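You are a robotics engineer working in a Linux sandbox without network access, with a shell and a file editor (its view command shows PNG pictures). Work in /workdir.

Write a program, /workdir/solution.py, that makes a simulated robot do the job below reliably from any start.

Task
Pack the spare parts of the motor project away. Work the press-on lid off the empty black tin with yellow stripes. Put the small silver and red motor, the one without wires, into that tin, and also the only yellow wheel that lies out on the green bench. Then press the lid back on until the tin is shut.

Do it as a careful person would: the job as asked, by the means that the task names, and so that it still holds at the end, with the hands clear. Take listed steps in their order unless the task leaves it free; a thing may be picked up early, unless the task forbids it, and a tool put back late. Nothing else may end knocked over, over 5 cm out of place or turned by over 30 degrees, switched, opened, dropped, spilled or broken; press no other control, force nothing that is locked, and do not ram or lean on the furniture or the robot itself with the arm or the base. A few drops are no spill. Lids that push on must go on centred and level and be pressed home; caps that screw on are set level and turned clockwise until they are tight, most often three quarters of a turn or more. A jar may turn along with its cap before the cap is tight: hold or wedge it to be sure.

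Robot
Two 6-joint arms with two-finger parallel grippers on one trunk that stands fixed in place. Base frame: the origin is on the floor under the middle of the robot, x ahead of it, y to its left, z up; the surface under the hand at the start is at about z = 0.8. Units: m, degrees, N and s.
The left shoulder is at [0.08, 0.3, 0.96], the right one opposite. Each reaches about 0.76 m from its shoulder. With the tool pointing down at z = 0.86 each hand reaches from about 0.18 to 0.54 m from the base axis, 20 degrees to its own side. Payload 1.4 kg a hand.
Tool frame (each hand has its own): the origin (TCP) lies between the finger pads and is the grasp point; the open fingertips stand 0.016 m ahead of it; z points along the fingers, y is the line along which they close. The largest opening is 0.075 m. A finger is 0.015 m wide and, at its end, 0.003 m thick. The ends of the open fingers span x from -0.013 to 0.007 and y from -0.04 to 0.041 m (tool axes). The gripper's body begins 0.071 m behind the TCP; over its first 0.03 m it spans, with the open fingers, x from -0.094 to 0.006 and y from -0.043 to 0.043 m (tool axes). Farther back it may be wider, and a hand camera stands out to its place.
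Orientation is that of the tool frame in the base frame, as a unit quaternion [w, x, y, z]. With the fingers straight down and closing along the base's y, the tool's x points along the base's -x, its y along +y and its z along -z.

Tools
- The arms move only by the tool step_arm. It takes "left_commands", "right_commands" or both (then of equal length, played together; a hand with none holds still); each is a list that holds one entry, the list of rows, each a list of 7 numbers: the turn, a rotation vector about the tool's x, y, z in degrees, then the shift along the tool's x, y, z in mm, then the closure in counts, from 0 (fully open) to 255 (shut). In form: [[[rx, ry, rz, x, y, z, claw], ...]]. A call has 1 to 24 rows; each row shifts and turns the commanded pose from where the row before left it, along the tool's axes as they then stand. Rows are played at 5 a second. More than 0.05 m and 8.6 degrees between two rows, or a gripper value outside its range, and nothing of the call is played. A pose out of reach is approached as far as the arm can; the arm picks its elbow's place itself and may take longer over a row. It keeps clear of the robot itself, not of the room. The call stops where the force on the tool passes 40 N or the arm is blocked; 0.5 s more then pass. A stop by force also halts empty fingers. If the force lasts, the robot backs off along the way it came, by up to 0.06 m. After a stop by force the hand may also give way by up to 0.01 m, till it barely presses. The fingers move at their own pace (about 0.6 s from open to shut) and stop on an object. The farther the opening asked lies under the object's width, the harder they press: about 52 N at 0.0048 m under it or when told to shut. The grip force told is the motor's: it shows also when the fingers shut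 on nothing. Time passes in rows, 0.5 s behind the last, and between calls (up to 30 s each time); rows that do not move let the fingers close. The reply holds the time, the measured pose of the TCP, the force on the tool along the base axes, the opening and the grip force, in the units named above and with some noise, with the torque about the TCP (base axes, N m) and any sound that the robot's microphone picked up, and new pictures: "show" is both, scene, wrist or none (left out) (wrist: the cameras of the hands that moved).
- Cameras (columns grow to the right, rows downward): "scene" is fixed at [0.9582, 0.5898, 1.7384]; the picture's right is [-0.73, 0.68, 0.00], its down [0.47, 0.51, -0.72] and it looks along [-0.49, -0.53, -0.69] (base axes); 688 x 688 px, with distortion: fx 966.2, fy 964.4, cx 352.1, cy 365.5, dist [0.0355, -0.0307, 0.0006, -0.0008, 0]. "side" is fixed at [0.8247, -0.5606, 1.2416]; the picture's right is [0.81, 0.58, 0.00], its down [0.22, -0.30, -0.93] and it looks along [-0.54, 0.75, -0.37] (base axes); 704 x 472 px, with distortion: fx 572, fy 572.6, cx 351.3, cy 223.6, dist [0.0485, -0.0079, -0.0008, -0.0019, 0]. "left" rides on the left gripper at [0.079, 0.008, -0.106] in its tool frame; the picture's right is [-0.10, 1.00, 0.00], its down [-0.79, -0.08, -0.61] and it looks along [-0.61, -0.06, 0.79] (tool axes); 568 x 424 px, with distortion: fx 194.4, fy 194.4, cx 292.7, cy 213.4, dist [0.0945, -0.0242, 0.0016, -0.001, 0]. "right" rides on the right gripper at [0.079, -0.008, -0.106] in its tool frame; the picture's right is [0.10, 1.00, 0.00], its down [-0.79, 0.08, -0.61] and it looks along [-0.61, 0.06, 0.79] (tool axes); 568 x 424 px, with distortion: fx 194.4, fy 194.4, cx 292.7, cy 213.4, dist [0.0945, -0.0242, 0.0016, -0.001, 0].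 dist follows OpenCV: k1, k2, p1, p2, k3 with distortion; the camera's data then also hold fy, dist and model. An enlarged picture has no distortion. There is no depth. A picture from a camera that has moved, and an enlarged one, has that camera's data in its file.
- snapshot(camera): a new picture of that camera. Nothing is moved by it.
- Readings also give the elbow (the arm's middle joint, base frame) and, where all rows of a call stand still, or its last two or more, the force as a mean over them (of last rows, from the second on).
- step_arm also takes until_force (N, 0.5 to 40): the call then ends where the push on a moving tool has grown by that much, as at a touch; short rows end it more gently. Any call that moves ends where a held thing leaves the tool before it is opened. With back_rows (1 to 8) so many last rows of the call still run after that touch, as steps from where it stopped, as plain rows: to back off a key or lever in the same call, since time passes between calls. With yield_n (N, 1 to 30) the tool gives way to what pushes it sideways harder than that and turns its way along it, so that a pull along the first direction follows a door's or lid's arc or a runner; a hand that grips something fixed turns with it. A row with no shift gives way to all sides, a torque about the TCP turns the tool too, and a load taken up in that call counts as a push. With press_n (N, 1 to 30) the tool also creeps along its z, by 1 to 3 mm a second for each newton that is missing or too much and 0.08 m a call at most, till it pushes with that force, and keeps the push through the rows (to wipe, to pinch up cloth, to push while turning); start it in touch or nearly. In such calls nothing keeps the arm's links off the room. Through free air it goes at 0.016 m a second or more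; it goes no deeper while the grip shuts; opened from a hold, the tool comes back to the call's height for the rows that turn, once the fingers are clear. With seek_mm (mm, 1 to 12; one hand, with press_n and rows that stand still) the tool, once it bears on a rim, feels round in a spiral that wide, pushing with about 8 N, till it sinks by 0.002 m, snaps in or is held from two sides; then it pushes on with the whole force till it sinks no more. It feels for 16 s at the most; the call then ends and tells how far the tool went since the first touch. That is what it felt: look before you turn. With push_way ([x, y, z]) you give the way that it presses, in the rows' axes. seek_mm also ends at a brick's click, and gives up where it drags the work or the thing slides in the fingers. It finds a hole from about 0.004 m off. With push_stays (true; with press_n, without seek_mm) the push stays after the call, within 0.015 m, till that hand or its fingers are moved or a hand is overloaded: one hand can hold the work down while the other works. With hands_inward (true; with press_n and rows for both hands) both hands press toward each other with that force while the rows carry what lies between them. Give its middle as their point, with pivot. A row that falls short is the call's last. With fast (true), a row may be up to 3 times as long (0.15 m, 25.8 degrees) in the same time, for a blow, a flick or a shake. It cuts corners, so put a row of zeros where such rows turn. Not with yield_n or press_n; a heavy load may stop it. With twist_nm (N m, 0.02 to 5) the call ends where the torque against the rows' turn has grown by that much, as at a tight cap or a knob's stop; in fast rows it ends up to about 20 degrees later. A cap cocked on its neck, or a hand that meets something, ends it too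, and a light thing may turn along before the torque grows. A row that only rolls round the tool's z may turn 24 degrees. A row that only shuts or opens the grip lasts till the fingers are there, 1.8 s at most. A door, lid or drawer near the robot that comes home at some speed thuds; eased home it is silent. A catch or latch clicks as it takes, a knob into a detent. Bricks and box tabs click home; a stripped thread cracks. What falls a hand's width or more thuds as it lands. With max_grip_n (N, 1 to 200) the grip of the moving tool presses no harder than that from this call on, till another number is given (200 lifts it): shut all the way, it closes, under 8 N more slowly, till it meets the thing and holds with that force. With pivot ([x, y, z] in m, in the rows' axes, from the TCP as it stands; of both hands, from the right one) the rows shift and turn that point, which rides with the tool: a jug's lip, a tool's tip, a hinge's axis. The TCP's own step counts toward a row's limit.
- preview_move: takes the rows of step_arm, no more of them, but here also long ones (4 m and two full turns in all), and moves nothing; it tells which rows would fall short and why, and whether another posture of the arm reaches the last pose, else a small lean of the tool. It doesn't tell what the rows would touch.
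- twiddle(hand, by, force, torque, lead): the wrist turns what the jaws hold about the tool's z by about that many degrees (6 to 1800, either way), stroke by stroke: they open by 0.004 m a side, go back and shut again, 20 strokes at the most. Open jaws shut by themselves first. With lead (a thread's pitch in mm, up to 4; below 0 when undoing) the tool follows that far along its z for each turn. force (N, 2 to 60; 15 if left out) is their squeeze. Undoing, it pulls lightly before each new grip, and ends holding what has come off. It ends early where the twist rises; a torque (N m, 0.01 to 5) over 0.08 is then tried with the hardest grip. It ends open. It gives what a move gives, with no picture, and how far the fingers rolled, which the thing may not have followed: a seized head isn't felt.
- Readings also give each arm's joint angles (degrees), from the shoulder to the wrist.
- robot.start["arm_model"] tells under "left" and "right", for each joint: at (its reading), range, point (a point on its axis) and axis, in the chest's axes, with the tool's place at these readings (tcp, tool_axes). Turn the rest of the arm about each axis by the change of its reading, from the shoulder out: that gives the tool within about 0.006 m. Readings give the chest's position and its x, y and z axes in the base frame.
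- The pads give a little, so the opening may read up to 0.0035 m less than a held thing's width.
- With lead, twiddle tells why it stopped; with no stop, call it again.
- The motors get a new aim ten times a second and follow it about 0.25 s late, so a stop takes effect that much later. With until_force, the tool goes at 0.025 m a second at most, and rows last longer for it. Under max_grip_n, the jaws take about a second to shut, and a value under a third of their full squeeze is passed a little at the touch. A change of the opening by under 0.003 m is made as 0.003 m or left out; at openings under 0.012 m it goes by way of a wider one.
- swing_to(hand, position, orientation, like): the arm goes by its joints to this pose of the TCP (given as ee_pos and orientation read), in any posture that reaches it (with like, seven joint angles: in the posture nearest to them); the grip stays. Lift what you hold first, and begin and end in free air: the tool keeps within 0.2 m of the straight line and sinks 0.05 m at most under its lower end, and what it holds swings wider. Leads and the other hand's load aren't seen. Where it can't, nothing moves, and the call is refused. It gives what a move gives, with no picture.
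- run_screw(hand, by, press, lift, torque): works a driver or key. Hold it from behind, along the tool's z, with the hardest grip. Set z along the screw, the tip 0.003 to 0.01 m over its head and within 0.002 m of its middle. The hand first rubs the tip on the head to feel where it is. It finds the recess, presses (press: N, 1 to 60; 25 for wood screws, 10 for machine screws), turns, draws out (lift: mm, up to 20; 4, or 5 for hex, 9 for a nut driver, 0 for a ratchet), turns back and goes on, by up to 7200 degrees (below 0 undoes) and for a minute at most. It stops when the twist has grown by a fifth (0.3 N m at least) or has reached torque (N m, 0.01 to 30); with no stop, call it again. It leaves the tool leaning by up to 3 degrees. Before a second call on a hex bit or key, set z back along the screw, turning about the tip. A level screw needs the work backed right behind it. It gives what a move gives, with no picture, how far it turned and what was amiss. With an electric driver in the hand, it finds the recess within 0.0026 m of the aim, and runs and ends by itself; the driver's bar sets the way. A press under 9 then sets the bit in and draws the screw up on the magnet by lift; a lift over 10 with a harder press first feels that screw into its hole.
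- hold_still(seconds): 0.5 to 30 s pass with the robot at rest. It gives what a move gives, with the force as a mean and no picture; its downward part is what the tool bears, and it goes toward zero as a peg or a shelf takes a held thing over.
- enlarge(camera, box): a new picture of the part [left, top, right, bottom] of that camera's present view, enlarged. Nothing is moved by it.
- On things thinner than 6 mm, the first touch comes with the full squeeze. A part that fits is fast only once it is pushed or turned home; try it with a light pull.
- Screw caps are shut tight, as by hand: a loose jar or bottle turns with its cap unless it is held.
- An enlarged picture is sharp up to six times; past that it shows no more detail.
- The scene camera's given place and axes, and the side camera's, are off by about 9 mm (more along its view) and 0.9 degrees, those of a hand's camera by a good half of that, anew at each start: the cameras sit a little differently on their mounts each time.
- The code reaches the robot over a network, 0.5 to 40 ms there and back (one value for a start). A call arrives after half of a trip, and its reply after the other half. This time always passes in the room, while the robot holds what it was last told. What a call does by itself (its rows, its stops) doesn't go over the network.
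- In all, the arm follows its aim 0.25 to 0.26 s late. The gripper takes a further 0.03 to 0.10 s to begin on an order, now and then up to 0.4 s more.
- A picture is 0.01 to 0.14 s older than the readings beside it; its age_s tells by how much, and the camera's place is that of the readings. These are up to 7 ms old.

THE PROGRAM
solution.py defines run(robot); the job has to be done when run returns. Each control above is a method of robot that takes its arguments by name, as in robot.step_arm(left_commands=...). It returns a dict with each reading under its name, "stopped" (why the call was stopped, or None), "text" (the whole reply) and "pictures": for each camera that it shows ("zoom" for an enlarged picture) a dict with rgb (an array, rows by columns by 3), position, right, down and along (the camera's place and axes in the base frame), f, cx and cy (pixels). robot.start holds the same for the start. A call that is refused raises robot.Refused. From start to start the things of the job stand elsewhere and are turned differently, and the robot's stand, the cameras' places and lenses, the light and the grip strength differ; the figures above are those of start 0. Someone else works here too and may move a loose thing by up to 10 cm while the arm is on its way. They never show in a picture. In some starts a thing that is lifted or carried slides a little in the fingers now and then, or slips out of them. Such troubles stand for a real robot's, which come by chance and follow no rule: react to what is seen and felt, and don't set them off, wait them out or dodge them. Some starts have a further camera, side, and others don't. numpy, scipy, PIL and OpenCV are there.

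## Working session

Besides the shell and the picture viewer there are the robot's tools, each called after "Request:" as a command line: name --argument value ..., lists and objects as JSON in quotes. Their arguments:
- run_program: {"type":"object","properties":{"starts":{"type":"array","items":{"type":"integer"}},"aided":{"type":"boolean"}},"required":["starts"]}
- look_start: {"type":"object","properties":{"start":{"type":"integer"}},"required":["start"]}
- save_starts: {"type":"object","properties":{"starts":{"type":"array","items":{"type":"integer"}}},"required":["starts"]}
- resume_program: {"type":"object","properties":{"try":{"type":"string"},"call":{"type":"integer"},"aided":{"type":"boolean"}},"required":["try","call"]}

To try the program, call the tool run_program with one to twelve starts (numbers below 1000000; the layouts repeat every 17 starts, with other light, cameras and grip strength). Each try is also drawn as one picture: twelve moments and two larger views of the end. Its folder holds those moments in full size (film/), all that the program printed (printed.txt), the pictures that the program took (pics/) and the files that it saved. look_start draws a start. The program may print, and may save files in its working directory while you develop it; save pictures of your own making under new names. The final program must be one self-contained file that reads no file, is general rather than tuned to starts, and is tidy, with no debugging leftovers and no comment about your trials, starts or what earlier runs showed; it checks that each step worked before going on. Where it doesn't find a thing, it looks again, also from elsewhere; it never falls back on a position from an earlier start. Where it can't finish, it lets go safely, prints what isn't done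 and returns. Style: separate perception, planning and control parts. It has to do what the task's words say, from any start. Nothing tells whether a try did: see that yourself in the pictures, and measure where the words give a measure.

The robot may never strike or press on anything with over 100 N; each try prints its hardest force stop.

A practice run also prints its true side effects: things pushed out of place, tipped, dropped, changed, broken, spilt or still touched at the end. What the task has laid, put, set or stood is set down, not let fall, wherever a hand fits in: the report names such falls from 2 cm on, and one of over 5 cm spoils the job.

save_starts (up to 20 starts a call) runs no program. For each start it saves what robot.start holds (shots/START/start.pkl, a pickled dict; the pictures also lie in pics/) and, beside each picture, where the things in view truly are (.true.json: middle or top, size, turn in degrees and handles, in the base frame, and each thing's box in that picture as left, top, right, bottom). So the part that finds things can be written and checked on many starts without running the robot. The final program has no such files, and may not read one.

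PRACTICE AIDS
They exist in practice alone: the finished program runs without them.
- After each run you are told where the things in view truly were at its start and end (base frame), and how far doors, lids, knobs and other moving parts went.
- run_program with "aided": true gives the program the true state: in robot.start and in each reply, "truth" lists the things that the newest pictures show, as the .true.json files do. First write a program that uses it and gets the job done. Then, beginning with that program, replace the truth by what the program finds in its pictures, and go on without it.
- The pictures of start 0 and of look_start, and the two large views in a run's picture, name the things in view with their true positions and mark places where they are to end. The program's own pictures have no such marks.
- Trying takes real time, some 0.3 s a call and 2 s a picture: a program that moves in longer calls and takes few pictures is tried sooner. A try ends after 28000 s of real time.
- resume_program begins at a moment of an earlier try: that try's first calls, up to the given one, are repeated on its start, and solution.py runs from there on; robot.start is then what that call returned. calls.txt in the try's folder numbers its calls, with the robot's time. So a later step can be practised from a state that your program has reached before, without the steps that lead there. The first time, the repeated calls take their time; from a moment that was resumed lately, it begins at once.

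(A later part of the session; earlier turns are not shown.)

Request:
run_program --starts '[103,104,108,110,111,112]'

```text
start 103: the program ran to its end; ended at 397 s after 437 calls; force stops 0; side effects: none; picture: runs/040_start103/film.png
truly, at the start (base frame, m): empty wax polish tin middle [0.416, -0.048, 0.835], turned 78.0 degrees; spare motor middle [0.515, -0.102, 0.808], turned -90.0 degrees; push-on toy wheel middle [0.561, 0.326, 0.803], turned 132.0 degrees; lid middle [0.416, -0.048, 0.873], turned 78.0 degrees; wood offcut middle [0.63, -0.39, 0.805], turned -75.0 degrees; lolly stick middle [0.603, 0.475, 0.801], turned -92.0 degrees; white motor lead middle [0.664, -0.202, 0.809]; wood offcut middle [0.615, -0.48, 0.805], turned -35.0 degrees; blue motor lead middle [0.683, -0.206, 0.809]; lolly stick middle [0.625, 0.49, 0.801], turned -87.0 degrees; sawn pine block middle [0.7, -0.335, 0.81], turned 5.0 degrees; wired motor middle [0.675, -0.173, 0.808], turned 90.0 degrees; hot glue stick middle [0.679, 0.431, 0.803], turned -171.0 degrees; hot glue stick middle [0.696, 0.415, 0.803], turned 177.0 degrees; hot glue stick middle [0.717, 0.42, 0.803], turned 4.0 degrees; red push-in terminal middle [0.757, -0.259, 0.809], turned to 0.0 degrees (shut 0.0, open 90.0)
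truly, at the end (base frame, m): empty wax polish tin middle [0.416, -0.048, 0.835], turned 79.0 degrees; lolly stick middle [0.603, 0.475, 0.801], turned -92.0 degrees; wood offcut middle [0.63, -0.39, 0.805], turned -75.0 degrees; lid middle [0.416, -0.048, 0.873], turned 84.0 degrees; wood offcut middle [0.615, -0.48, 0.805], turned -35.0 degrees; lolly stick middle [0.625, 0.49, 0.801], turned -87.0 degrees; hot glue stick middle [0.679, 0.431, 0.803], turned -171.0 degrees; hot glue stick middle [0.696, 0.415, 0.803], turned 177.0 degrees; sawn pine block middle [0.7, -0.335, 0.81], turned 5.0 degrees; hot glue stick middle [0.717, 0.42, 0.803], turned 4.0 degrees; sanding block middle [0.66, -0.58, 0.815], turned -10.0 degrees; wired motor middle [0.675, -0.173, 0.808], turned 90.0 degrees; wood offcut middle [0.725, -0.47, 0.804], turned 5.0 degrees
truly, parts that move: red push-in terminal turns from 0 (shut) to 90 (open) degrees: 0 at the start, 0 to 0 on the way, 0 at the end; black push-in terminal turns from 0 (shut) to 90 (open) degrees: 0 at the start, 0 to 0 on the way, 0 at the end; battery box switch slides from 0 (shut) to 8 (open) mm: -0 at the start, -0 to -0 on the way, -0 at the end; red spare motor shaft turns from 0 (shut) to 360 (open) degrees: 0 at the start, 0 to 2.7 on the way, 2.7 at the end; pinwheel pin turns from 0 (shut) to 360 (open) degrees: 0 at the start, 0 to 0 on the way, 0 at the end; wired motor shaft turns from 0 (shut) to 360 (open) degrees: 0 at the start, 0 to 0 on the way, 0 at the end
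ot 98 flank 43 dot 100
[413]   seat offset [-0.38  0.1   4.22]
[416]     see tin #184 [416.6 -49.6 804. ] lean 0.2 rim 97 band 100 foot 100 flank 41 dot 100
[416]   lid offset [0.57 0.26 0.83]
[429]   press 5 [ 1.18  1.05 75.16]
[430]   press 12 [ 0.02  1.53 74.24]
[431]     heard snap
[431]   press 18 [-0.98  0.75 72.2 ]
[435]     see tin #185 [416.  -50.3 803.7] lean 0.2 rim 99 band 100 foot 98 flank 39 lid 100 dot 100
[435]   lid offset [ 0.26  0.17 -0.36]
[435] DONE pressing the lid on
The parts are packed and the tin is shut.
calls 437 t 397.2 looks 131 place: n 29 iters 0.7 unsettled 1
.........................................................................................................................................................................................................................................................................................................................................................................................................................................................................................................................................................................................................................................................................................................................................................................................................................................................................................................................................................................................................................................................................................................................................................................................................................................................................................................................................................................................................................................................................................................................................................................................................................................................................................................................................................................................................................................................................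...................................................................................................

start 104: the program ran to its end; ended at 421 s after 524 calls; force stops 0; side effects: none; picture: runs/040_start104/film.png
truly, at the start (base frame, m): empty wax polish tin middle [0.468, 0.175, 0.835], turned -108.0 degrees; spare motor middle [0.465, -0.102, 0.808], turned -90.0 degrees; push-on toy wheel middle [0.386, 0.205, 0.803], turned -153.0 degrees; lid middle [0.468, 0.175, 0.873], turned -108.0 degrees; red spare motor shaft middle [0.465, -0.121, 0.807], turned to 0.0 degrees (shut 0.0, open 360.0); wood offcut middle [0.58, -0.39, 0.805], turned -75.0 degrees; white motor lead middle [0.614, -0.202, 0.809]; lolly stick middle [0.553, 0.475, 0.801], turned -92.0 degrees; wood offcut middle [0.565, -0.48, 0.805], turned -35.0 degrees; blue motor lead middle [0.633, -0.206, 0.809]; sawn pine block middle [0.65, -0.335, 0.81], turned 5.0 degrees; wired motor middle [0.625, -0.173, 0.808], turned 90.0 degrees; lolly stick middle [0.575, 0.49, 0.801], turned -87.0 degrees; hot glue stick middle [0.646, 0.415, 0.803], turned 177.0 degrees; hot glue stick middle [0.667, 0.42, 0.803], turned 4.0 degrees; red push-in terminal middle [0.707, -0.259, 0.809], turned to 0.0 degrees (shut 0.0, open 90.0)
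truly, at the end (base frame, m): empty wax polish tin middle [0.487, 0.171, 0.835], turned -112.0 degrees; lid middle [0.487, 0.171, 0.873], turned -80.0 degrees; lolly stick middle [0.553, 0.475, 0.801], turned -92.0 degrees; wood offcut middle [0.58, -0.39, 0.805], turned -75.0 degrees; wood offcut middle [0.565, -0.48, 0.805], turned -35.0 degrees; lolly stick middle [0.575, 0.49, 0.801], turned -87.0 degrees; hot glue stick middle [0.629, 0.431, 0.803], turned -171.0 degrees; sawn pine block middle [0.65, -0.335, 0.81], turned 5.0 degrees; hot glue stick middle [0.646, 0.415, 0.803], turned 177.0 degrees; white motor lead middle [0.614, -0.202, 0.809]; hot glue stick middle [0.667, 0.42, 0.803], turned 4.0 degrees; sanding block middle [0.61, -0.58, 0.815], turned -10.0 degrees; wired motor middle [0.625, -0.173, 0.808], turned 90.0 degrees; wood offcut middle [0.675, -0.47, 0.804], turned 5.0 degrees; red push-in terminal middle [0.707, -0.259, 0.809], turned to 0.0 degrees (shut 0.0, open 90.0); plywood base board middle [0.61, 0.65, 0.804], turned -86.0 degrees
truly, parts that move: red spare motor shaft turns from 0 (shut) to 360 (open) degrees: 0 at the start, 0 to 0.4 on the way, 0.4 at the end; red push-in terminal turns from 0 (shut) to 90 (open) degrees: 0 at the start, 0 to 0 on the way, 0 at the end; black push-in terminal turns from 0 (shut) to 90 (open) degrees: 0 at the start, 0 to 0 on the way, 0 at the end; battery box switch slides from 0 (shut) to 8 (open) mm: -0 at the start, -0 to -0 on the way, -0 at the end; pinwheel pin turns from 0 (shut) to 360 (open) degrees: 0 at the start, 0 to 0 on the way, 0 at the end; wired motor shaft turns from 0 (shut) to 360 (open) degrees: 0 at the start, 0 to 0 on the way, 0 at the end
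 83 flank 92 dot 100
[502]   seat offset [ 0.09 -0.56  3.73]
[505]     see tin #242 [484.7 171.2 803.1] lean 0.1 rim 89 band 100 foot 83 flank 85 dot 100
[505]   lid offset [-0.21 -0.26  1.56]
[516]   press 5 [ 2.34  1.06 75.62]
[517]   press 12 [ 1.38  1.52 73.36]
[518]     heard snap
[518]   press 18 [ 0.36  2.78 71.62]
[522]     see tin #243 [485.1 171.4 803.1] lean 0.1 rim 91 band 100 foot 85 flank 86 lid 100 dot 100
[522]   lid offset [-0.34 -0.07  0.33]
[522] DONE pressing the lid on
The parts are packed and the tin is shut.
calls 524 t 421.2 looks 180 place: n 32 iters 0.7 unsettled 1
.........................................................................................................................................................................................................................................................................................................................................................................................................................................................................................................................................................................................................................................................................................................................................................................................................................................................................................................................................................................................................................................................................................................................................................................................................................................................................................................................................................................................................................................................................................................................................................................................................................................................................................................................................................................................................................................................................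...................................................................................................

start 108: the program ran to its end; ended at 290 s after 290 calls; force stops 0; side effects: none; picture: runs/040_start108/film.png
truly, at the start (base frame, m): empty wax polish tin middle [0.393, -0.05, 0.835], turned 11.0 degrees; spare motor middle [0.465, -0.102, 0.808], turned -90.0 degrees; push-on toy wheel middle [0.524, 0.163, 0.803], turned 3.0 degrees; wood offcut middle [0.58, -0.39, 0.805], turned -75.0 degrees; lid middle [0.393, -0.05, 0.873], turned 11.0 degrees; lolly stick middle [0.553, 0.475, 0.801], turned -92.0 degrees; white motor lead middle [0.614, -0.202, 0.809]; wood offcut middle [0.565, -0.48, 0.805], turned -35.0 degrees; blue motor lead middle [0.633, -0.206, 0.809]; sawn pine block middle [0.65, -0.335, 0.81], turned 5.0 degrees; wired motor middle [0.625, -0.173, 0.808], turned 90.0 degrees; lolly stick middle [0.575, 0.49, 0.801], turned -87.0 degrees; hot glue stick middle [0.629, 0.431, 0.803], turned -171.0 degrees; hot glue stick middle [0.646, 0.415, 0.803], turned 177.0 degrees; hot glue stick middle [0.667, 0.42, 0.803], turned 4.0 degrees; red push-in terminal middle [0.707, -0.259, 0.809], turned to 0.0 degrees (shut 0.0, open 90.0)
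truly, at the end (base frame, m): empty wax polish tin middle [0.393, -0.049, 0.835], turned 7.0 degrees; lolly stick middle [0.553, 0.475, 0.801], turned -92.0 degrees; wood offcut middle [0.58, -0.39, 0.805], turned -75.0 degrees; wood offcut middle [0.565, -0.48, 0.805], turned -35.0 degrees; lolly stick middle [0.575, 0.49, 0.801], turned -87.0 degrees; lid middle [0.393, -0.049, 0.873], turned 5.0 degrees; hot glue stick middle [0.629, 0.431, 0.803], turned -171.0 degrees; sawn pine block middle [0.65, -0.335, 0.81], turned 5.0 degrees; hot glue stick middle [0.646, 0.415, 0.803], turned 177.0 degrees; white motor lead middle [0.614, -0.202, 0.809]; hot glue stick middle [0.667, 0.42, 0.803], turned 4.0 degrees; blue motor lead middle [0.633, -0.206, 0.809]; sanding block middle [0.61, -0.58, 0.815], turned -10.0 degrees; wired motor middle [0.625, -0.173, 0.808], turned 90.0 degrees; wood offcut middle [0.675, -0.47, 0.804], turned 5.0 degrees; plywood base board middle [0.61, 0.65, 0.804], turned -86.0 degrees
truly, parts that move: red push-in terminal turns from 0 (shut) to 90 (open) degrees: 0 at the start, 0 to 0 on the way, 0 at the end; black push-in terminal turns from 0 (shut) to 90 (open) degrees: 0 at the start, 0 to 0 on the way, 0 at the end; battery box switch slides from 0 (shut) to 8 (open) mm: -0 at the start, -0 to -0 on the way, -0 at the end; red spare motor shaft turns from 0 (shut) to 360 (open) degrees: 0 at the start, 0 to 4.5 on the way, 4.5 at the end; pinwheel pin turns from 0 (shut) to 360 (open) degrees: 0 at the start, 0 to 0 on the way, 0 at the end; wired motor shaft turns from 0 (shut) to 360 (open) degrees: 0 at the start, 0 to 0 on the way, 0 at the end
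 foot 98 flank 78 dot 100
[266]   seat offset [ 0.6  -0.35  3.69]
[269]     see tin #94 [394.8 -56.8 799.4] lean 0.1 rim 100 band 100 foot 95 flank 82 dot 100
[269]   lid offset [0.2  0.53 0.88]
[282]   press 5 [ 1.27  0.63 75.21]
[283]   press 12 [ 1.06 -0.11 74.4 ]
[284]     heard snap
[284]   press 18 [ 0.87 -1.04 72.59]
[288]     see tin #95 [395.7 -58.3 799.3] lean 0.1 rim 99 band 100 foot 98 flank 80 lid 100 dot 100
[288]   lid offset [ 0.29  0.18 -0.32]
[288] DONE pressing the lid on
The parts are packed and the tin is shut.
calls 290 t 290.4 looks 67 place: n 26 iters 0.7 unsettled 0
.........................................................................................................................................................................................................................................................................................................................................................................................................................................................................................................................................................................................................................................................................................................................................................................................................................................................................................................................................................................................................................................................................................................................................................................................................................................................................................................................................................................................................................................................................................................................................................................................................................................................................................................................................................................................................................................................................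...................................................................................................

start 110: the program ran to its end; ended at 278 s after 297 calls; force stops 0; side effects: none; picture: runs/040_start110/film.png
truly, at the start (base frame, m): empty wax polish tin middle [0.443, 0.076, 0.835], turned -42.0 degrees; spare motor middle [0.465, -0.052, 0.808], turned -90.0 degrees; push-on toy wheel middle [0.343, 0.195, 0.803], turned -132.0 degrees; wood offcut middle [0.58, -0.34, 0.805], turned -75.0 degrees; lid middle [0.443, 0.076, 0.873], turned -42.0 degrees; sawn pine block middle [0.65, -0.285, 0.81], turned 5.0 degrees; white motor lead middle [0.614, -0.152, 0.809]; lolly stick middle [0.553, 0.525, 0.801], turned -92.0 degrees; wired motor middle [0.625, -0.123, 0.808], turned 90.0 degrees; hot glue stick middle [0.629, 0.481, 0.803], turned -171.0 degrees; toy phone bottle middle [0.618, 0.097, 0.81], turned 87.0 degrees; hot glue stick middle [0.646, 0.465, 0.803], turned 177.0 degrees; lolly stick middle [0.575, 0.54, 0.801], turned -87.0 degrees; sanding block middle [0.61, -0.53, 0.815], turned -10.0 degrees; hot glue stick middle [0.667, 0.47, 0.803], turned 4.0 degrees; red push-in terminal middle [0.707, -0.209, 0.809], turned to 0.0 degrees (shut 0.0, open 90.0)
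truly, at the end (base frame, m): empty wax polish tin middle [0.443, 0.078, 0.835], turned -41.0 degrees; wood offcut middle [0.565, -0.43, 0.805], turned -35.0 degrees; wood offcut middle [0.58, -0.34, 0.805], turned -75.0 degrees; lolly stick middle [0.553, 0.525, 0.801], turned -92.0 degrees; lid middle [0.443, 0.078, 0.873], turned -42.0 degrees; lolly stick middle [0.575, 0.54, 0.801], turned -87.0 degrees; hot glue stick middle [0.629, 0.481, 0.803], turned -171.0 degrees; sanding block middle [0.61, -0.53, 0.815], turned -10.0 degrees; sawn pine block middle [0.65, -0.285, 0.81], turned 5.0 degrees; hot glue stick middle [0.646, 0.465, 0.803], turned 177.0 degrees; wood offcut middle [0.675, -0.42, 0.804], turned 5.0 degrees; hot glue stick middle [0.667, 0.47, 0.803], turned 4.0 degrees; white motor lead middle [0.614, -0.152, 0.809]; blue motor lead middle [0.633, -0.156, 0.809]; wired motor middle [0.625, -0.123, 0.808], turned 90.0 degrees; toy phone bottle middle [0.618, 0.097, 0.81], turned 87.0 degrees
truly, parts that move: red push-in terminal turns from 0 (shut) to 90 (open) degrees: 0 at the start, 0 to 0 on the way, 0 at the end; black push-in terminal turns from 0 (shut) to 90 (open) degrees: 0 at the start, 0 to 0 on the way, 0 at the end; battery box switch slides from 0 (shut) to 8 (open) mm: -0 at the start, -0 to -0 on the way, -0 at the end; red spare motor shaft turns from 0 (shut) to 360 (open) degrees: 0 at the start, 0 to 0 on the way, 0 at the end; pinwheel pin turns from 0 (shut) to 360 (open) degrees: 0 at the start, 0 to 0 on the way, 0 at the end; wired motor shaft turns from 0 (shut) to 360 (open) degrees: 0 at the start, 0 to 0 on the way, 0 at the end
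at offset [ 0.65 -0.22  4.36]
[281]     see tin #108 [436.4  66.4 810.9] lean 0.1 rim 67 band 100 foot 67 flank 74 dot 100
[281]   lid offset [0.15 0.09 0.79]
[288]   press 5 [ 0.75  0.34 73.02]
[289]   press 12 [-0.58  0.64 71.29]
[290]   press 18 [-2.16  0.79 68.76]
[291]     heard snap
[291]   press 24 [-3.88  1.73 65.22]
[295]     see tin #109 [437.5  67.2 811.2] lean 0.2 rim 78 band 88 foot 74 flank 68 lid 84 dot 100
[295]   lid offset [ 0.32 -0.11 -0.46]
[295] DONE pressing the lid on
The parts are packed and the tin is shut.
calls 297 t 278.2 looks 76 place: n 26 iters 0.7 unsettled 0
.........................................................................................................................................................................................................................................................................................................................................................................................................................................................................................................................................................................................................................................................................................................................................................................................................................................................................................................................................................................................................................................................................................................................................................................................................................................................................................................................................................................................................................................................................................................................................................................................................................................................................................................................................................................................................................................................................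...................................................................................................

start 111: the program ran to its end; ended at 351 s after 391 calls; force stops 0; side effects: none; picture: runs/040_start111/film.png
truly, at the start (base frame, m): empty wax polish tin middle [0.366, 0.089, 0.835], turned -28.0 degrees; spare motor middle [0.465, -0.102, 0.808], turned -90.0 degrees; push-on toy wheel middle [0.395, 0.314, 0.803], turned 13.0 degrees; lid middle [0.366, 0.089, 0.873], turned -28.0 degrees; wood offcut middle [0.58, -0.39, 0.805], turned -75.0 degrees; white motor lead middle [0.614, -0.202, 0.809]; lolly stick middle [0.553, 0.475, 0.801], turned -92.0 degrees; wood offcut middle [0.565, -0.48, 0.805], turned -35.0 degrees; blue motor lead middle [0.633, -0.206, 0.809]; sawn pine block middle [0.65, -0.335, 0.81], turned 5.0 degrees; wired motor middle [0.625, -0.173, 0.808], turned 90.0 degrees; lolly stick middle [0.575, 0.49, 0.801], turned -87.0 degrees; hot glue stick middle [0.629, 0.431, 0.803], turned -171.0 degrees; hot glue stick middle [0.646, 0.415, 0.803], turned 177.0 degrees; hot glue stick middle [0.667, 0.42, 0.803], turned 4.0 degrees; red push-in terminal middle [0.707, -0.259, 0.809], turned to 0.0 degrees (shut 0.0, open 90.0)
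truly, at the end (base frame, m): empty wax polish tin middle [0.364, 0.091, 0.835], turned -30.0 degrees; lolly stick middle [0.553, 0.475, 0.801], turned -92.0 degrees; wood offcut middle [0.58, -0.39, 0.805], turned -75.0 degrees; lid middle [0.364, 0.091, 0.873], turned -90.0 degrees; wood offcut middle [0.565, -0.48, 0.805], turned -35.0 degrees; lolly stick middle [0.575, 0.49, 0.801], turned -87.0 degrees; hot glue stick middle [0.629, 0.431, 0.803], turned -171.0 degrees; sawn pine block middle [0.65, -0.335, 0.81], turned 5.0 degrees; hot glue stick middle [0.646, 0.415, 0.803], turned 177.0 degrees; white motor lead middle [0.614, -0.202, 0.809]; hot glue stick middle [0.667, 0.42, 0.803], turned 4.0 degrees; sanding block middle [0.61, -0.58, 0.815], turned -10.0 degrees; wired motor middle [0.625, -0.173, 0.808], turned 90.0 degrees; wood offcut middle [0.675, -0.47, 0.804], turned 5.0 degrees; red push-in terminal middle [0.707, -0.259, 0.809], turned to 0.0 degrees (shut 0.0, open 90.0); plywood base board middle [0.61, 0.65, 0.804], turned -86.0 degrees
truly, parts that move: red push-in terminal turns from 0 (shut) to 90 (open) degrees: 0 at the start, 0 to 0 on the way, 0 at the end; black push-in terminal turns from 0 (shut) to 90 (open) degrees: 0 at the start, 0 to 0 on the way, 0 at the end; battery box switch slides from 0 (shut) to 8 (open) mm: -0 at the start, -0 to -0 on the way, -0 at the end; red spare motor shaft turns from 0 (shut) to 360 (open) degrees: 0 at the start, 0 to 0 on the way, -0 at the end; wired motor shaft turns from 0 (shut) to 360 (open) degrees: 0 at the start, 0 to 0 on the way, 0 at the end; pinwheel pin turns from 0 (shut) to 360 (open) degrees: 0 at the start, 0 to 0 on the way, 0 at the end
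ot 98 flank 70 dot 100
[375]   seat offset [-0.38 -0.1   2.18]
[378]     see tin #135 [360.3  97.  800.2] lean 0.1 rim 99 band 100 foot 98 flank 67 dot 100
[378]   lid offset [-0.2   0.05  1.27]
[383]   press 5 [ 2.52 -0.59 74.7 ]
[384]   press 12 [ 2.33  0.44 73.8 ]
[385]     heard snap
[385]   press 18 [ 1.91  0.9  72.09]
[389]     see tin #136 [361.1  97.4 800.1] lean 0.0 rim 99 band 100 foot 95 flank 67 lid 0 dot 100
[389]   lid offset [-0.23  0.12  0.32]
[389] DONE pressing the lid on
The parts are packed and the tin is shut.
calls 391 t 350.7 looks 100 place: n 32 iters 0.7 unsettled 2
.........................................................................................................................................................................................................................................................................................................................................................................................................................................................................................................................................................................................................................................................................................................................................................................................................................................................................................................................................................................................................................................................................................................................................................................................................................................................................................................................................................................................................................................................................................................................................................................................................................................................................................................................................................................................................................................................................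...................................................................................................

start 112: the program ran to its end; ended at 269 s after 273 calls; force stops 0; side effects: none; picture: runs/040_start112/film.png
truly, at the start (base frame, m): empty wax polish tin middle [0.45, 0.126, 0.835], turned -172.0 degrees; spare motor middle [0.515, -0.102, 0.808], turned -90.0 degrees; push-on toy wheel middle [0.531, 0.239, 0.803], turned -97.0 degrees; lid middle [0.45, 0.126, 0.873], turned -172.0 degrees; wood offcut middle [0.63, -0.39, 0.805], turned -75.0 degrees; lolly stick middle [0.603, 0.475, 0.801], turned -92.0 degrees; white motor lead middle [0.664, -0.202, 0.809]; lolly stick middle [0.625, 0.49, 0.801], turned -87.0 degrees; blue motor lead middle [0.683, -0.206, 0.809]; sawn pine block middle [0.7, -0.335, 0.81], turned 5.0 degrees; wired motor middle [0.675, -0.173, 0.808], turned 90.0 degrees; hot glue stick middle [0.679, 0.431, 0.803], turned -171.0 degrees; hot glue stick middle [0.696, 0.415, 0.803], turned 177.0 degrees; hot glue stick middle [0.717, 0.42, 0.803], turned 4.0 degrees; red push-in terminal middle [0.757, -0.259, 0.809], turned to 0.0 degrees (shut 0.0, open 90.0); black push-in terminal middle [0.757, -0.241, 0.809], turned to 0.0 degrees (shut 0.0, open 90.0)
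truly, at the end (base frame, m): empty wax polish tin middle [0.449, 0.127, 0.835], turned -174.0 degrees; lid middle [0.449, 0.127, 0.873], turned 171.0 degrees; lolly stick middle [0.603, 0.475, 0.801], turned -92.0 degrees; wood offcut middle [0.615, -0.48, 0.805], turned -35.0 degrees; lolly stick middle [0.625, 0.49, 0.801], turned -87.0 degrees; hot glue stick middle [0.679, 0.431, 0.803], turned -171.0 degrees; sawn pine block middle [0.7, -0.335, 0.81], turned 5.0 degrees; hot glue stick middle [0.696, 0.415, 0.803], turned 177.0 degrees; sanding block middle [0.66, -0.58, 0.815], turned -10.0 degrees; hot glue stick middle [0.717, 0.42, 0.803], turned 4.0 degrees; wired motor middle [0.675, -0.173, 0.808], turned 90.0 degrees
truly, parts that move: red push-in terminal turns from 0 (shut) to 90 (open) degrees: 0 at the start, 0 to 0 on the way, 0 at the end; black push-in terminal turns from 0 (shut) to 90 (open) degrees: 0 at the start, 0 to 0 on the way, 0 at the end; battery box switch slides from 0 (shut) to 8 (open) mm: -0 at the start, -0 to -0 on the way, -0 at the end; red spare motor shaft turns from 0 (shut) to 360 (open) degrees: 0 at the start, -0.3 to 0 on the way, -0.3 at the end; pinwheel pin turns from 0 (shut) to 360 (open) degrees: 0 at the start, 0 to 0 on the way, 0 at the end; wired motor shaft turns from 0 (shut) to 360 (open) degrees: 0 at the start, 0 to 0 on the way, 0 at the end
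10.9] lean 0.9 rim 97 band 100 foot 88 flank 91 dot 100
[260]   line_up tin h 95.5 err [2.5 2.7 0.5] [ 0.2  0.6 -0.1]
[260]   lid offset [ 0.98 -0.28  0.36]
[260]   lid offset [ 0.98 -0.28  0.36]
[265]   press 5 [ 0.52  1.67 73.71]
[266]   press 12 [-1.18  1.7  71.78]
[267]     heard snap
[267]   press 18 [-2.6   2.46 68.94]
[271]     see tin #91 [445.8 120.3 810.4] lean 0.2 rim 99 band 100 foot 86 flank 91 lid 90 dot 100
[271]   lid offset [ 0.7  -0.1  -0.67]
[271] DONE pressing the lid on
The parts are packed and the tin is shut.
calls 273 t 268.8 looks 64 place: n 28 iters 0.7 unsettled 0
.........................................................................................................................................................................................................................................................................................................................................................................................................................................................................................................................................................................................................................................................................................................................................................................................................................................................................................................................................................................................................................................................................................................................................................................................................................................................................................................................................................................................................................................................................................................................................................................................................................................................................................................................................................................................................................................................................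...................................................................................................
```

```bash
cd /workdir && for s in 103 104 108 110 111 112; do echo == $s; grep "TEST\|Setback\|engage [mwl]\|gripped [mw]\|DONE p\|pry w\|floor\|room" runs/040_start$s/printed.txt | cut -c1-120 | uniq | awk '{printf "%s | ", $0} END{print ""}' | sed 's/  */ /g; s/ 800\. \]/]/g'; done
```

```text
== 103
[43] pry w 70.1 push 70.3 full 68.6 False | [70] engage motor right -10 30 0.046 174 [ 514.89 -119.86] | [76] room 0.024618053935269536 | [89] floor 0.7 | [91] gripped motor 0.0192 | Setback: the right arm was stopped: stopped in row 6 (right hand): the held thing left the tool; the commanded pose is n | [104] engage motor right -20 20 0.046 170 [ 512.47 -120.71] | [109] room 0.0289168200585816 | [125] floor 3.0 | [127] gripped motor 0.0187 | [132] TEST DROP motor 0.07 0.0 | Setback: test drop | [144] engage motor right -40 10 0.046 121 [ 476.81 -100.2] | [148] room -0.011834593417167024 | [148] engage motor right 260 0 0.054 -30 [478.86 -83.88] | [152] room 0.00443459874039457 | [166] floor -4.2 | [168] gripped motor 0.0353 | [183] DONE putting the motor in | [183] engage wheel left 0 30 0.05 186 [563.07 303.55] | [187] room 0.30809737521265596 | [198] floor 0.6 | [200] gripped wheel 0.029 | [205] TEST DROP wheel 0.042 0.0 | Setback: test drop | [218] engage wheel right 10 20 0.05 -857 [448.91 -23.05] | Setback: the wheel is not where it was | [238] engage wheel right 70 20 0.05 -860 [448.92 -23.04] | Setback: the wheel is not where it was | [256] engage wheel right 30 20 0.05 -864 [448.79 -22.82] | Setback: the wheel is not where it was | [280] engage wheel left -100 45 0.05 -855 [451.2 -2.32] | [285] room 0.007079842969376429 | [297] floor 0.9 | [299] gripped wheel 0.0281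 | [325] DONE putting the wheel in | [325] engage lid right 20 20 0.075 192 [ 384.89 -179.24] | [331] room 0.015652896771212746 | [343] floor -0.8 | Setback: the right arm was stopped: stopped in row 3 (right hand): the held thing left the tool; the commanded pose is n | [367] engage lid right 0 20 0.075 192 [ 383.06 -168.47] | [371] room 0.028026807891779144 | [384] floor -1.4 | [435] DONE pressing the lid on | 
== 104
[33] pry w 70.4 push 70.6 full 69.7 False | [60] engage motor left 180 45 0.046 170 [450.15 -94.81] | [63] room 0.07101897052327488 | [75] floor 1.7 | [77] gripped motor 0.0187 | Setback: the left arm was stopped: stopped in row 6 (left hand): the held thing left the tool; the commanded pose is now | [90] engage motor left 200 38 0.046 165 [454.69 -87.03] | [92] room 0.04894704095491431 | [110] floor 1.7 | [112] gripped motor 0.0187 | [117] TEST DROP motor 0.028 0.0 | Setback: test drop | [255] DONE putting the motor in | [255] engage wheel left -90 20 0.05 190 [367.85 210.45] | [260] room -0.0008411297745145874 | [260] engage wheel left -20 38 0.05 179 [386.74 204.32] | [264] room 0.023100913046561658 | [275] floor 2.6 | [277] gripped wheel 0.0291 | [281] TEST DROP wheel 0.042 0.0007 | Setback: test drop | [294] engage wheel left -20 45 0.05 157 [414.68 181.25] | [298] room 0.008331876150790375 | [311] floor 2.0 | [321] floor -0.2 | Setback: the left arm was stopped: stopped in row 3 (left hand): the held thing left the tool; the commanded pose is now | [329] engage wheel left -40 45 0.05 166 [408.69 192.85] | [334] room -0.0019606254127590567 | [334] engage wheel left 0 45 0.05 155 [429.96 185.99] | [339] room 0.002905197345084279 | [352] floor 1.7 | [364] floor 0.7 | [375] floor -0.4 | [377] gripped wheel 0.0 | Setback: the wheel is not in the hand | [390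] engage wheel left -40 45 0.05 -851 [437.13 179.22] | [394] room -0.0007772878043568951 | [394] engage wheel left -20 45 0.05 146 [437.84 185.76] | [398] room 0.0068214658668425965 | [408] floor 2.5 | [420] floor 0.2 | [429] floor -0.3 | [431] gripped wheel 0.0281 | [457] DONE putting the wheel in | [457] engage lid left -40 20 0.075 192 [340.54 101.59] | [460] room 0.05096588709622326 | [471] floor -0.4 | [522] DONE pressing the lid on | 
== 108
[29] pry w 69.2 push 69.2 full 68.4 False | [58] engage motor right 190 0 0.046 170 [ 472.72 -121.58] | [64] room 0.021386665157979122 | [75] floor 2.6 | [77] gripped motor 0.0192 | [83] TEST DROP motor 0.07 0.0 | Setback: test drop | [92] engage motor right 190 45 0.038 137 [ 458.51 -110.68] | [97] room -0.006753085869217589 | [97] engage motor right 80 -10 0.054 -32 [456.07 -87.39] | [103] room 0.009378308863493404 | [116] floor -4.6 | [118] gripped motor 0.0358 | [136] DONE putting the motor in | [136] engage wheel left -20 20 0.05 187 [534.36 148.55] | [140] room 0.16421679528305314 | [151] floor 2.0 | [153] gripped wheel 0.0288 | [158] TEST DROP wheel 0.036 0.0 | Setback: test drop | [170] engage wheel left -110 45 0.05 149 [440.65 -14.47] | [175] room 0.014858017562428508 | [186] floor 2.3 | [188] gripped wheel 0.0294 | [218] DONE putting the wheel in | [218] engage lid right 10 20 0.075 192 [ 460.69 -238.41] | [222] room 0.09927959367046893 | [236] floor -1.8 | [288] DONE pressing the lid on | 
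== 110
[31] pry w 69.0 push 69.2 full 68.4 tip 68.4 False | [56] engage motor right 0 30 0.046 174 [462.42 -57.17] | [62] room 0.029239268396682734 | [76] floor -4.1 | [78] gripped motor 0.019 | [83] TEST DROP motor 0.042 0.0 | Setback: test drop | [96] engage motor right 190 30 0.046 168 [453.03 5.75] | [100] room -0.004976388323957255 | [100] engage motor right 190 45 0.046 147 [458.44 27.86] | [105] room 0.010968930265902468 | [118] floor 0.8 | [120] gripped motor 0.019 | [143] DONE putting the motor in | [143] engage wheel left -20 20 0.05 192 [343.04 195.15] | [150] room 0.02442863606041188 | Setback: the wheel has moved | [161] engage wheel left 0 20 0.05 192 [377.74 235.35] | [164] room 0.021630876698699016 | [176] floor 0.6 | [178] gripped wheel 0.0292 | [183] TEST DROP wheel 0.07 0.0 | Setback: test drop | [193] engage wheel left -90 30 0.05 168 [419.48 141.27] | [198] room -0.0015557806183469775 | [198] engage wheel left -70 30 0.05 165 [416.7 142.04] | [202] room 0.005408320996790741 | [214] floor 0.8 | [216] gripped wheel 0.0284 | [242] DONE putting the wheel in | [242] engage lid left -10 20 0.075 192 [460.13 198.26] | [247] room 0.029871383580199286 | [260] floor -2.0 | [295] DONE pressing the lid on | 
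== 111
Setback: the tin is not where it was | [75] pry w 70.2 push 69.9 full 68.6 tip 68.6 tip 68.6 tip 68.6 tip 68.6 True | [105] pry w 69.1 push 69.1 full 68.6 False | [133] engage motor right 0 20 0.046 184 [ 461.45 -122.26] | [136] room 0.048810316504754765 | [150] floor -2.2 | [152] gripped motor 0.0189 | [157] TEST DROP motor 0.07 0.0 | Setback: test drop | [188] engage motor left 180 -30 0.046 131 [409.41 25.86] | [193] room 0.0041935750346351365 | [207] floor -1.8 | [209] gripped motor 0.0189 | [231] DONE putting the motor in | [231] engage wheel left 0 20 0.05 192 [390.09 297.82] | [233] room 0.1347090642275984 | [244] floor 0.3 | [246] gripped wheel 0.0294 | Setback: the left arm was stopped: stopped in row 7 (left hand): the held thing left the tool; the commanded pose is now | [260] engage wheel left 0 20 0.05 192 [386.98 199.72] | [264] room 0.04299121287115281 | [275] floor 1.0 | [277] gripped wheel 0.0284 | [304] DONE putting the wheel in | [304] engage lid left -50 20 0.075 192 [347.31 -57.63] | [307] room 0.04341105133345977 | [321] floor -2.5 | [332] floor 0.4 | [343] floor 0.2 | [389] DONE pressing the lid on | 
== 112
[35] pry w 70.2 push 70.6 full 69.0 False | [60] engage motor right -10 30 0.046 166 [ 508.56 -119.04] | [64] room 0.1262748624996406 | [77] floor -0.0 | [79] gripped motor 0.0187 | [84] TEST DROP motor 0.07 0.0 | Setback: test drop | [93] engage motor left 170 -20 0.046 155 [467.06 27.34] | [99] room 0.016894458651355818 | [118] floor 0.7 | [120] gripped motor 0.0187 | [137] DONE putting the motor in | [137] engage wheel left -10 20 0.05 192 [519.57 222.62] | [141] room 0.04364638922208421 | [153] floor 1.4 | [155] gripped wheel 0.0293 | [160] TEST DROP wheel 0.036 0.0004 | Setback: test drop | [169] engage wheel left -40 20 0.05 182 [511.27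 181.18] | [174] room 0.01642387945805926 | [185] floor 1.2 | [187] gripped wheel 0.0289 | [213] DONE putting the wheel in | [213] engage lid left 0 20 0.075 192 [406.35 279.] | [216] room 0.06442821251916606 | [228] floor -1.4 | Setback: the left arm was stopped: stopped in row 1 (left hand): the held thing left the tool; the commanded pose is now | [271] DONE pressing the lid on | 
```

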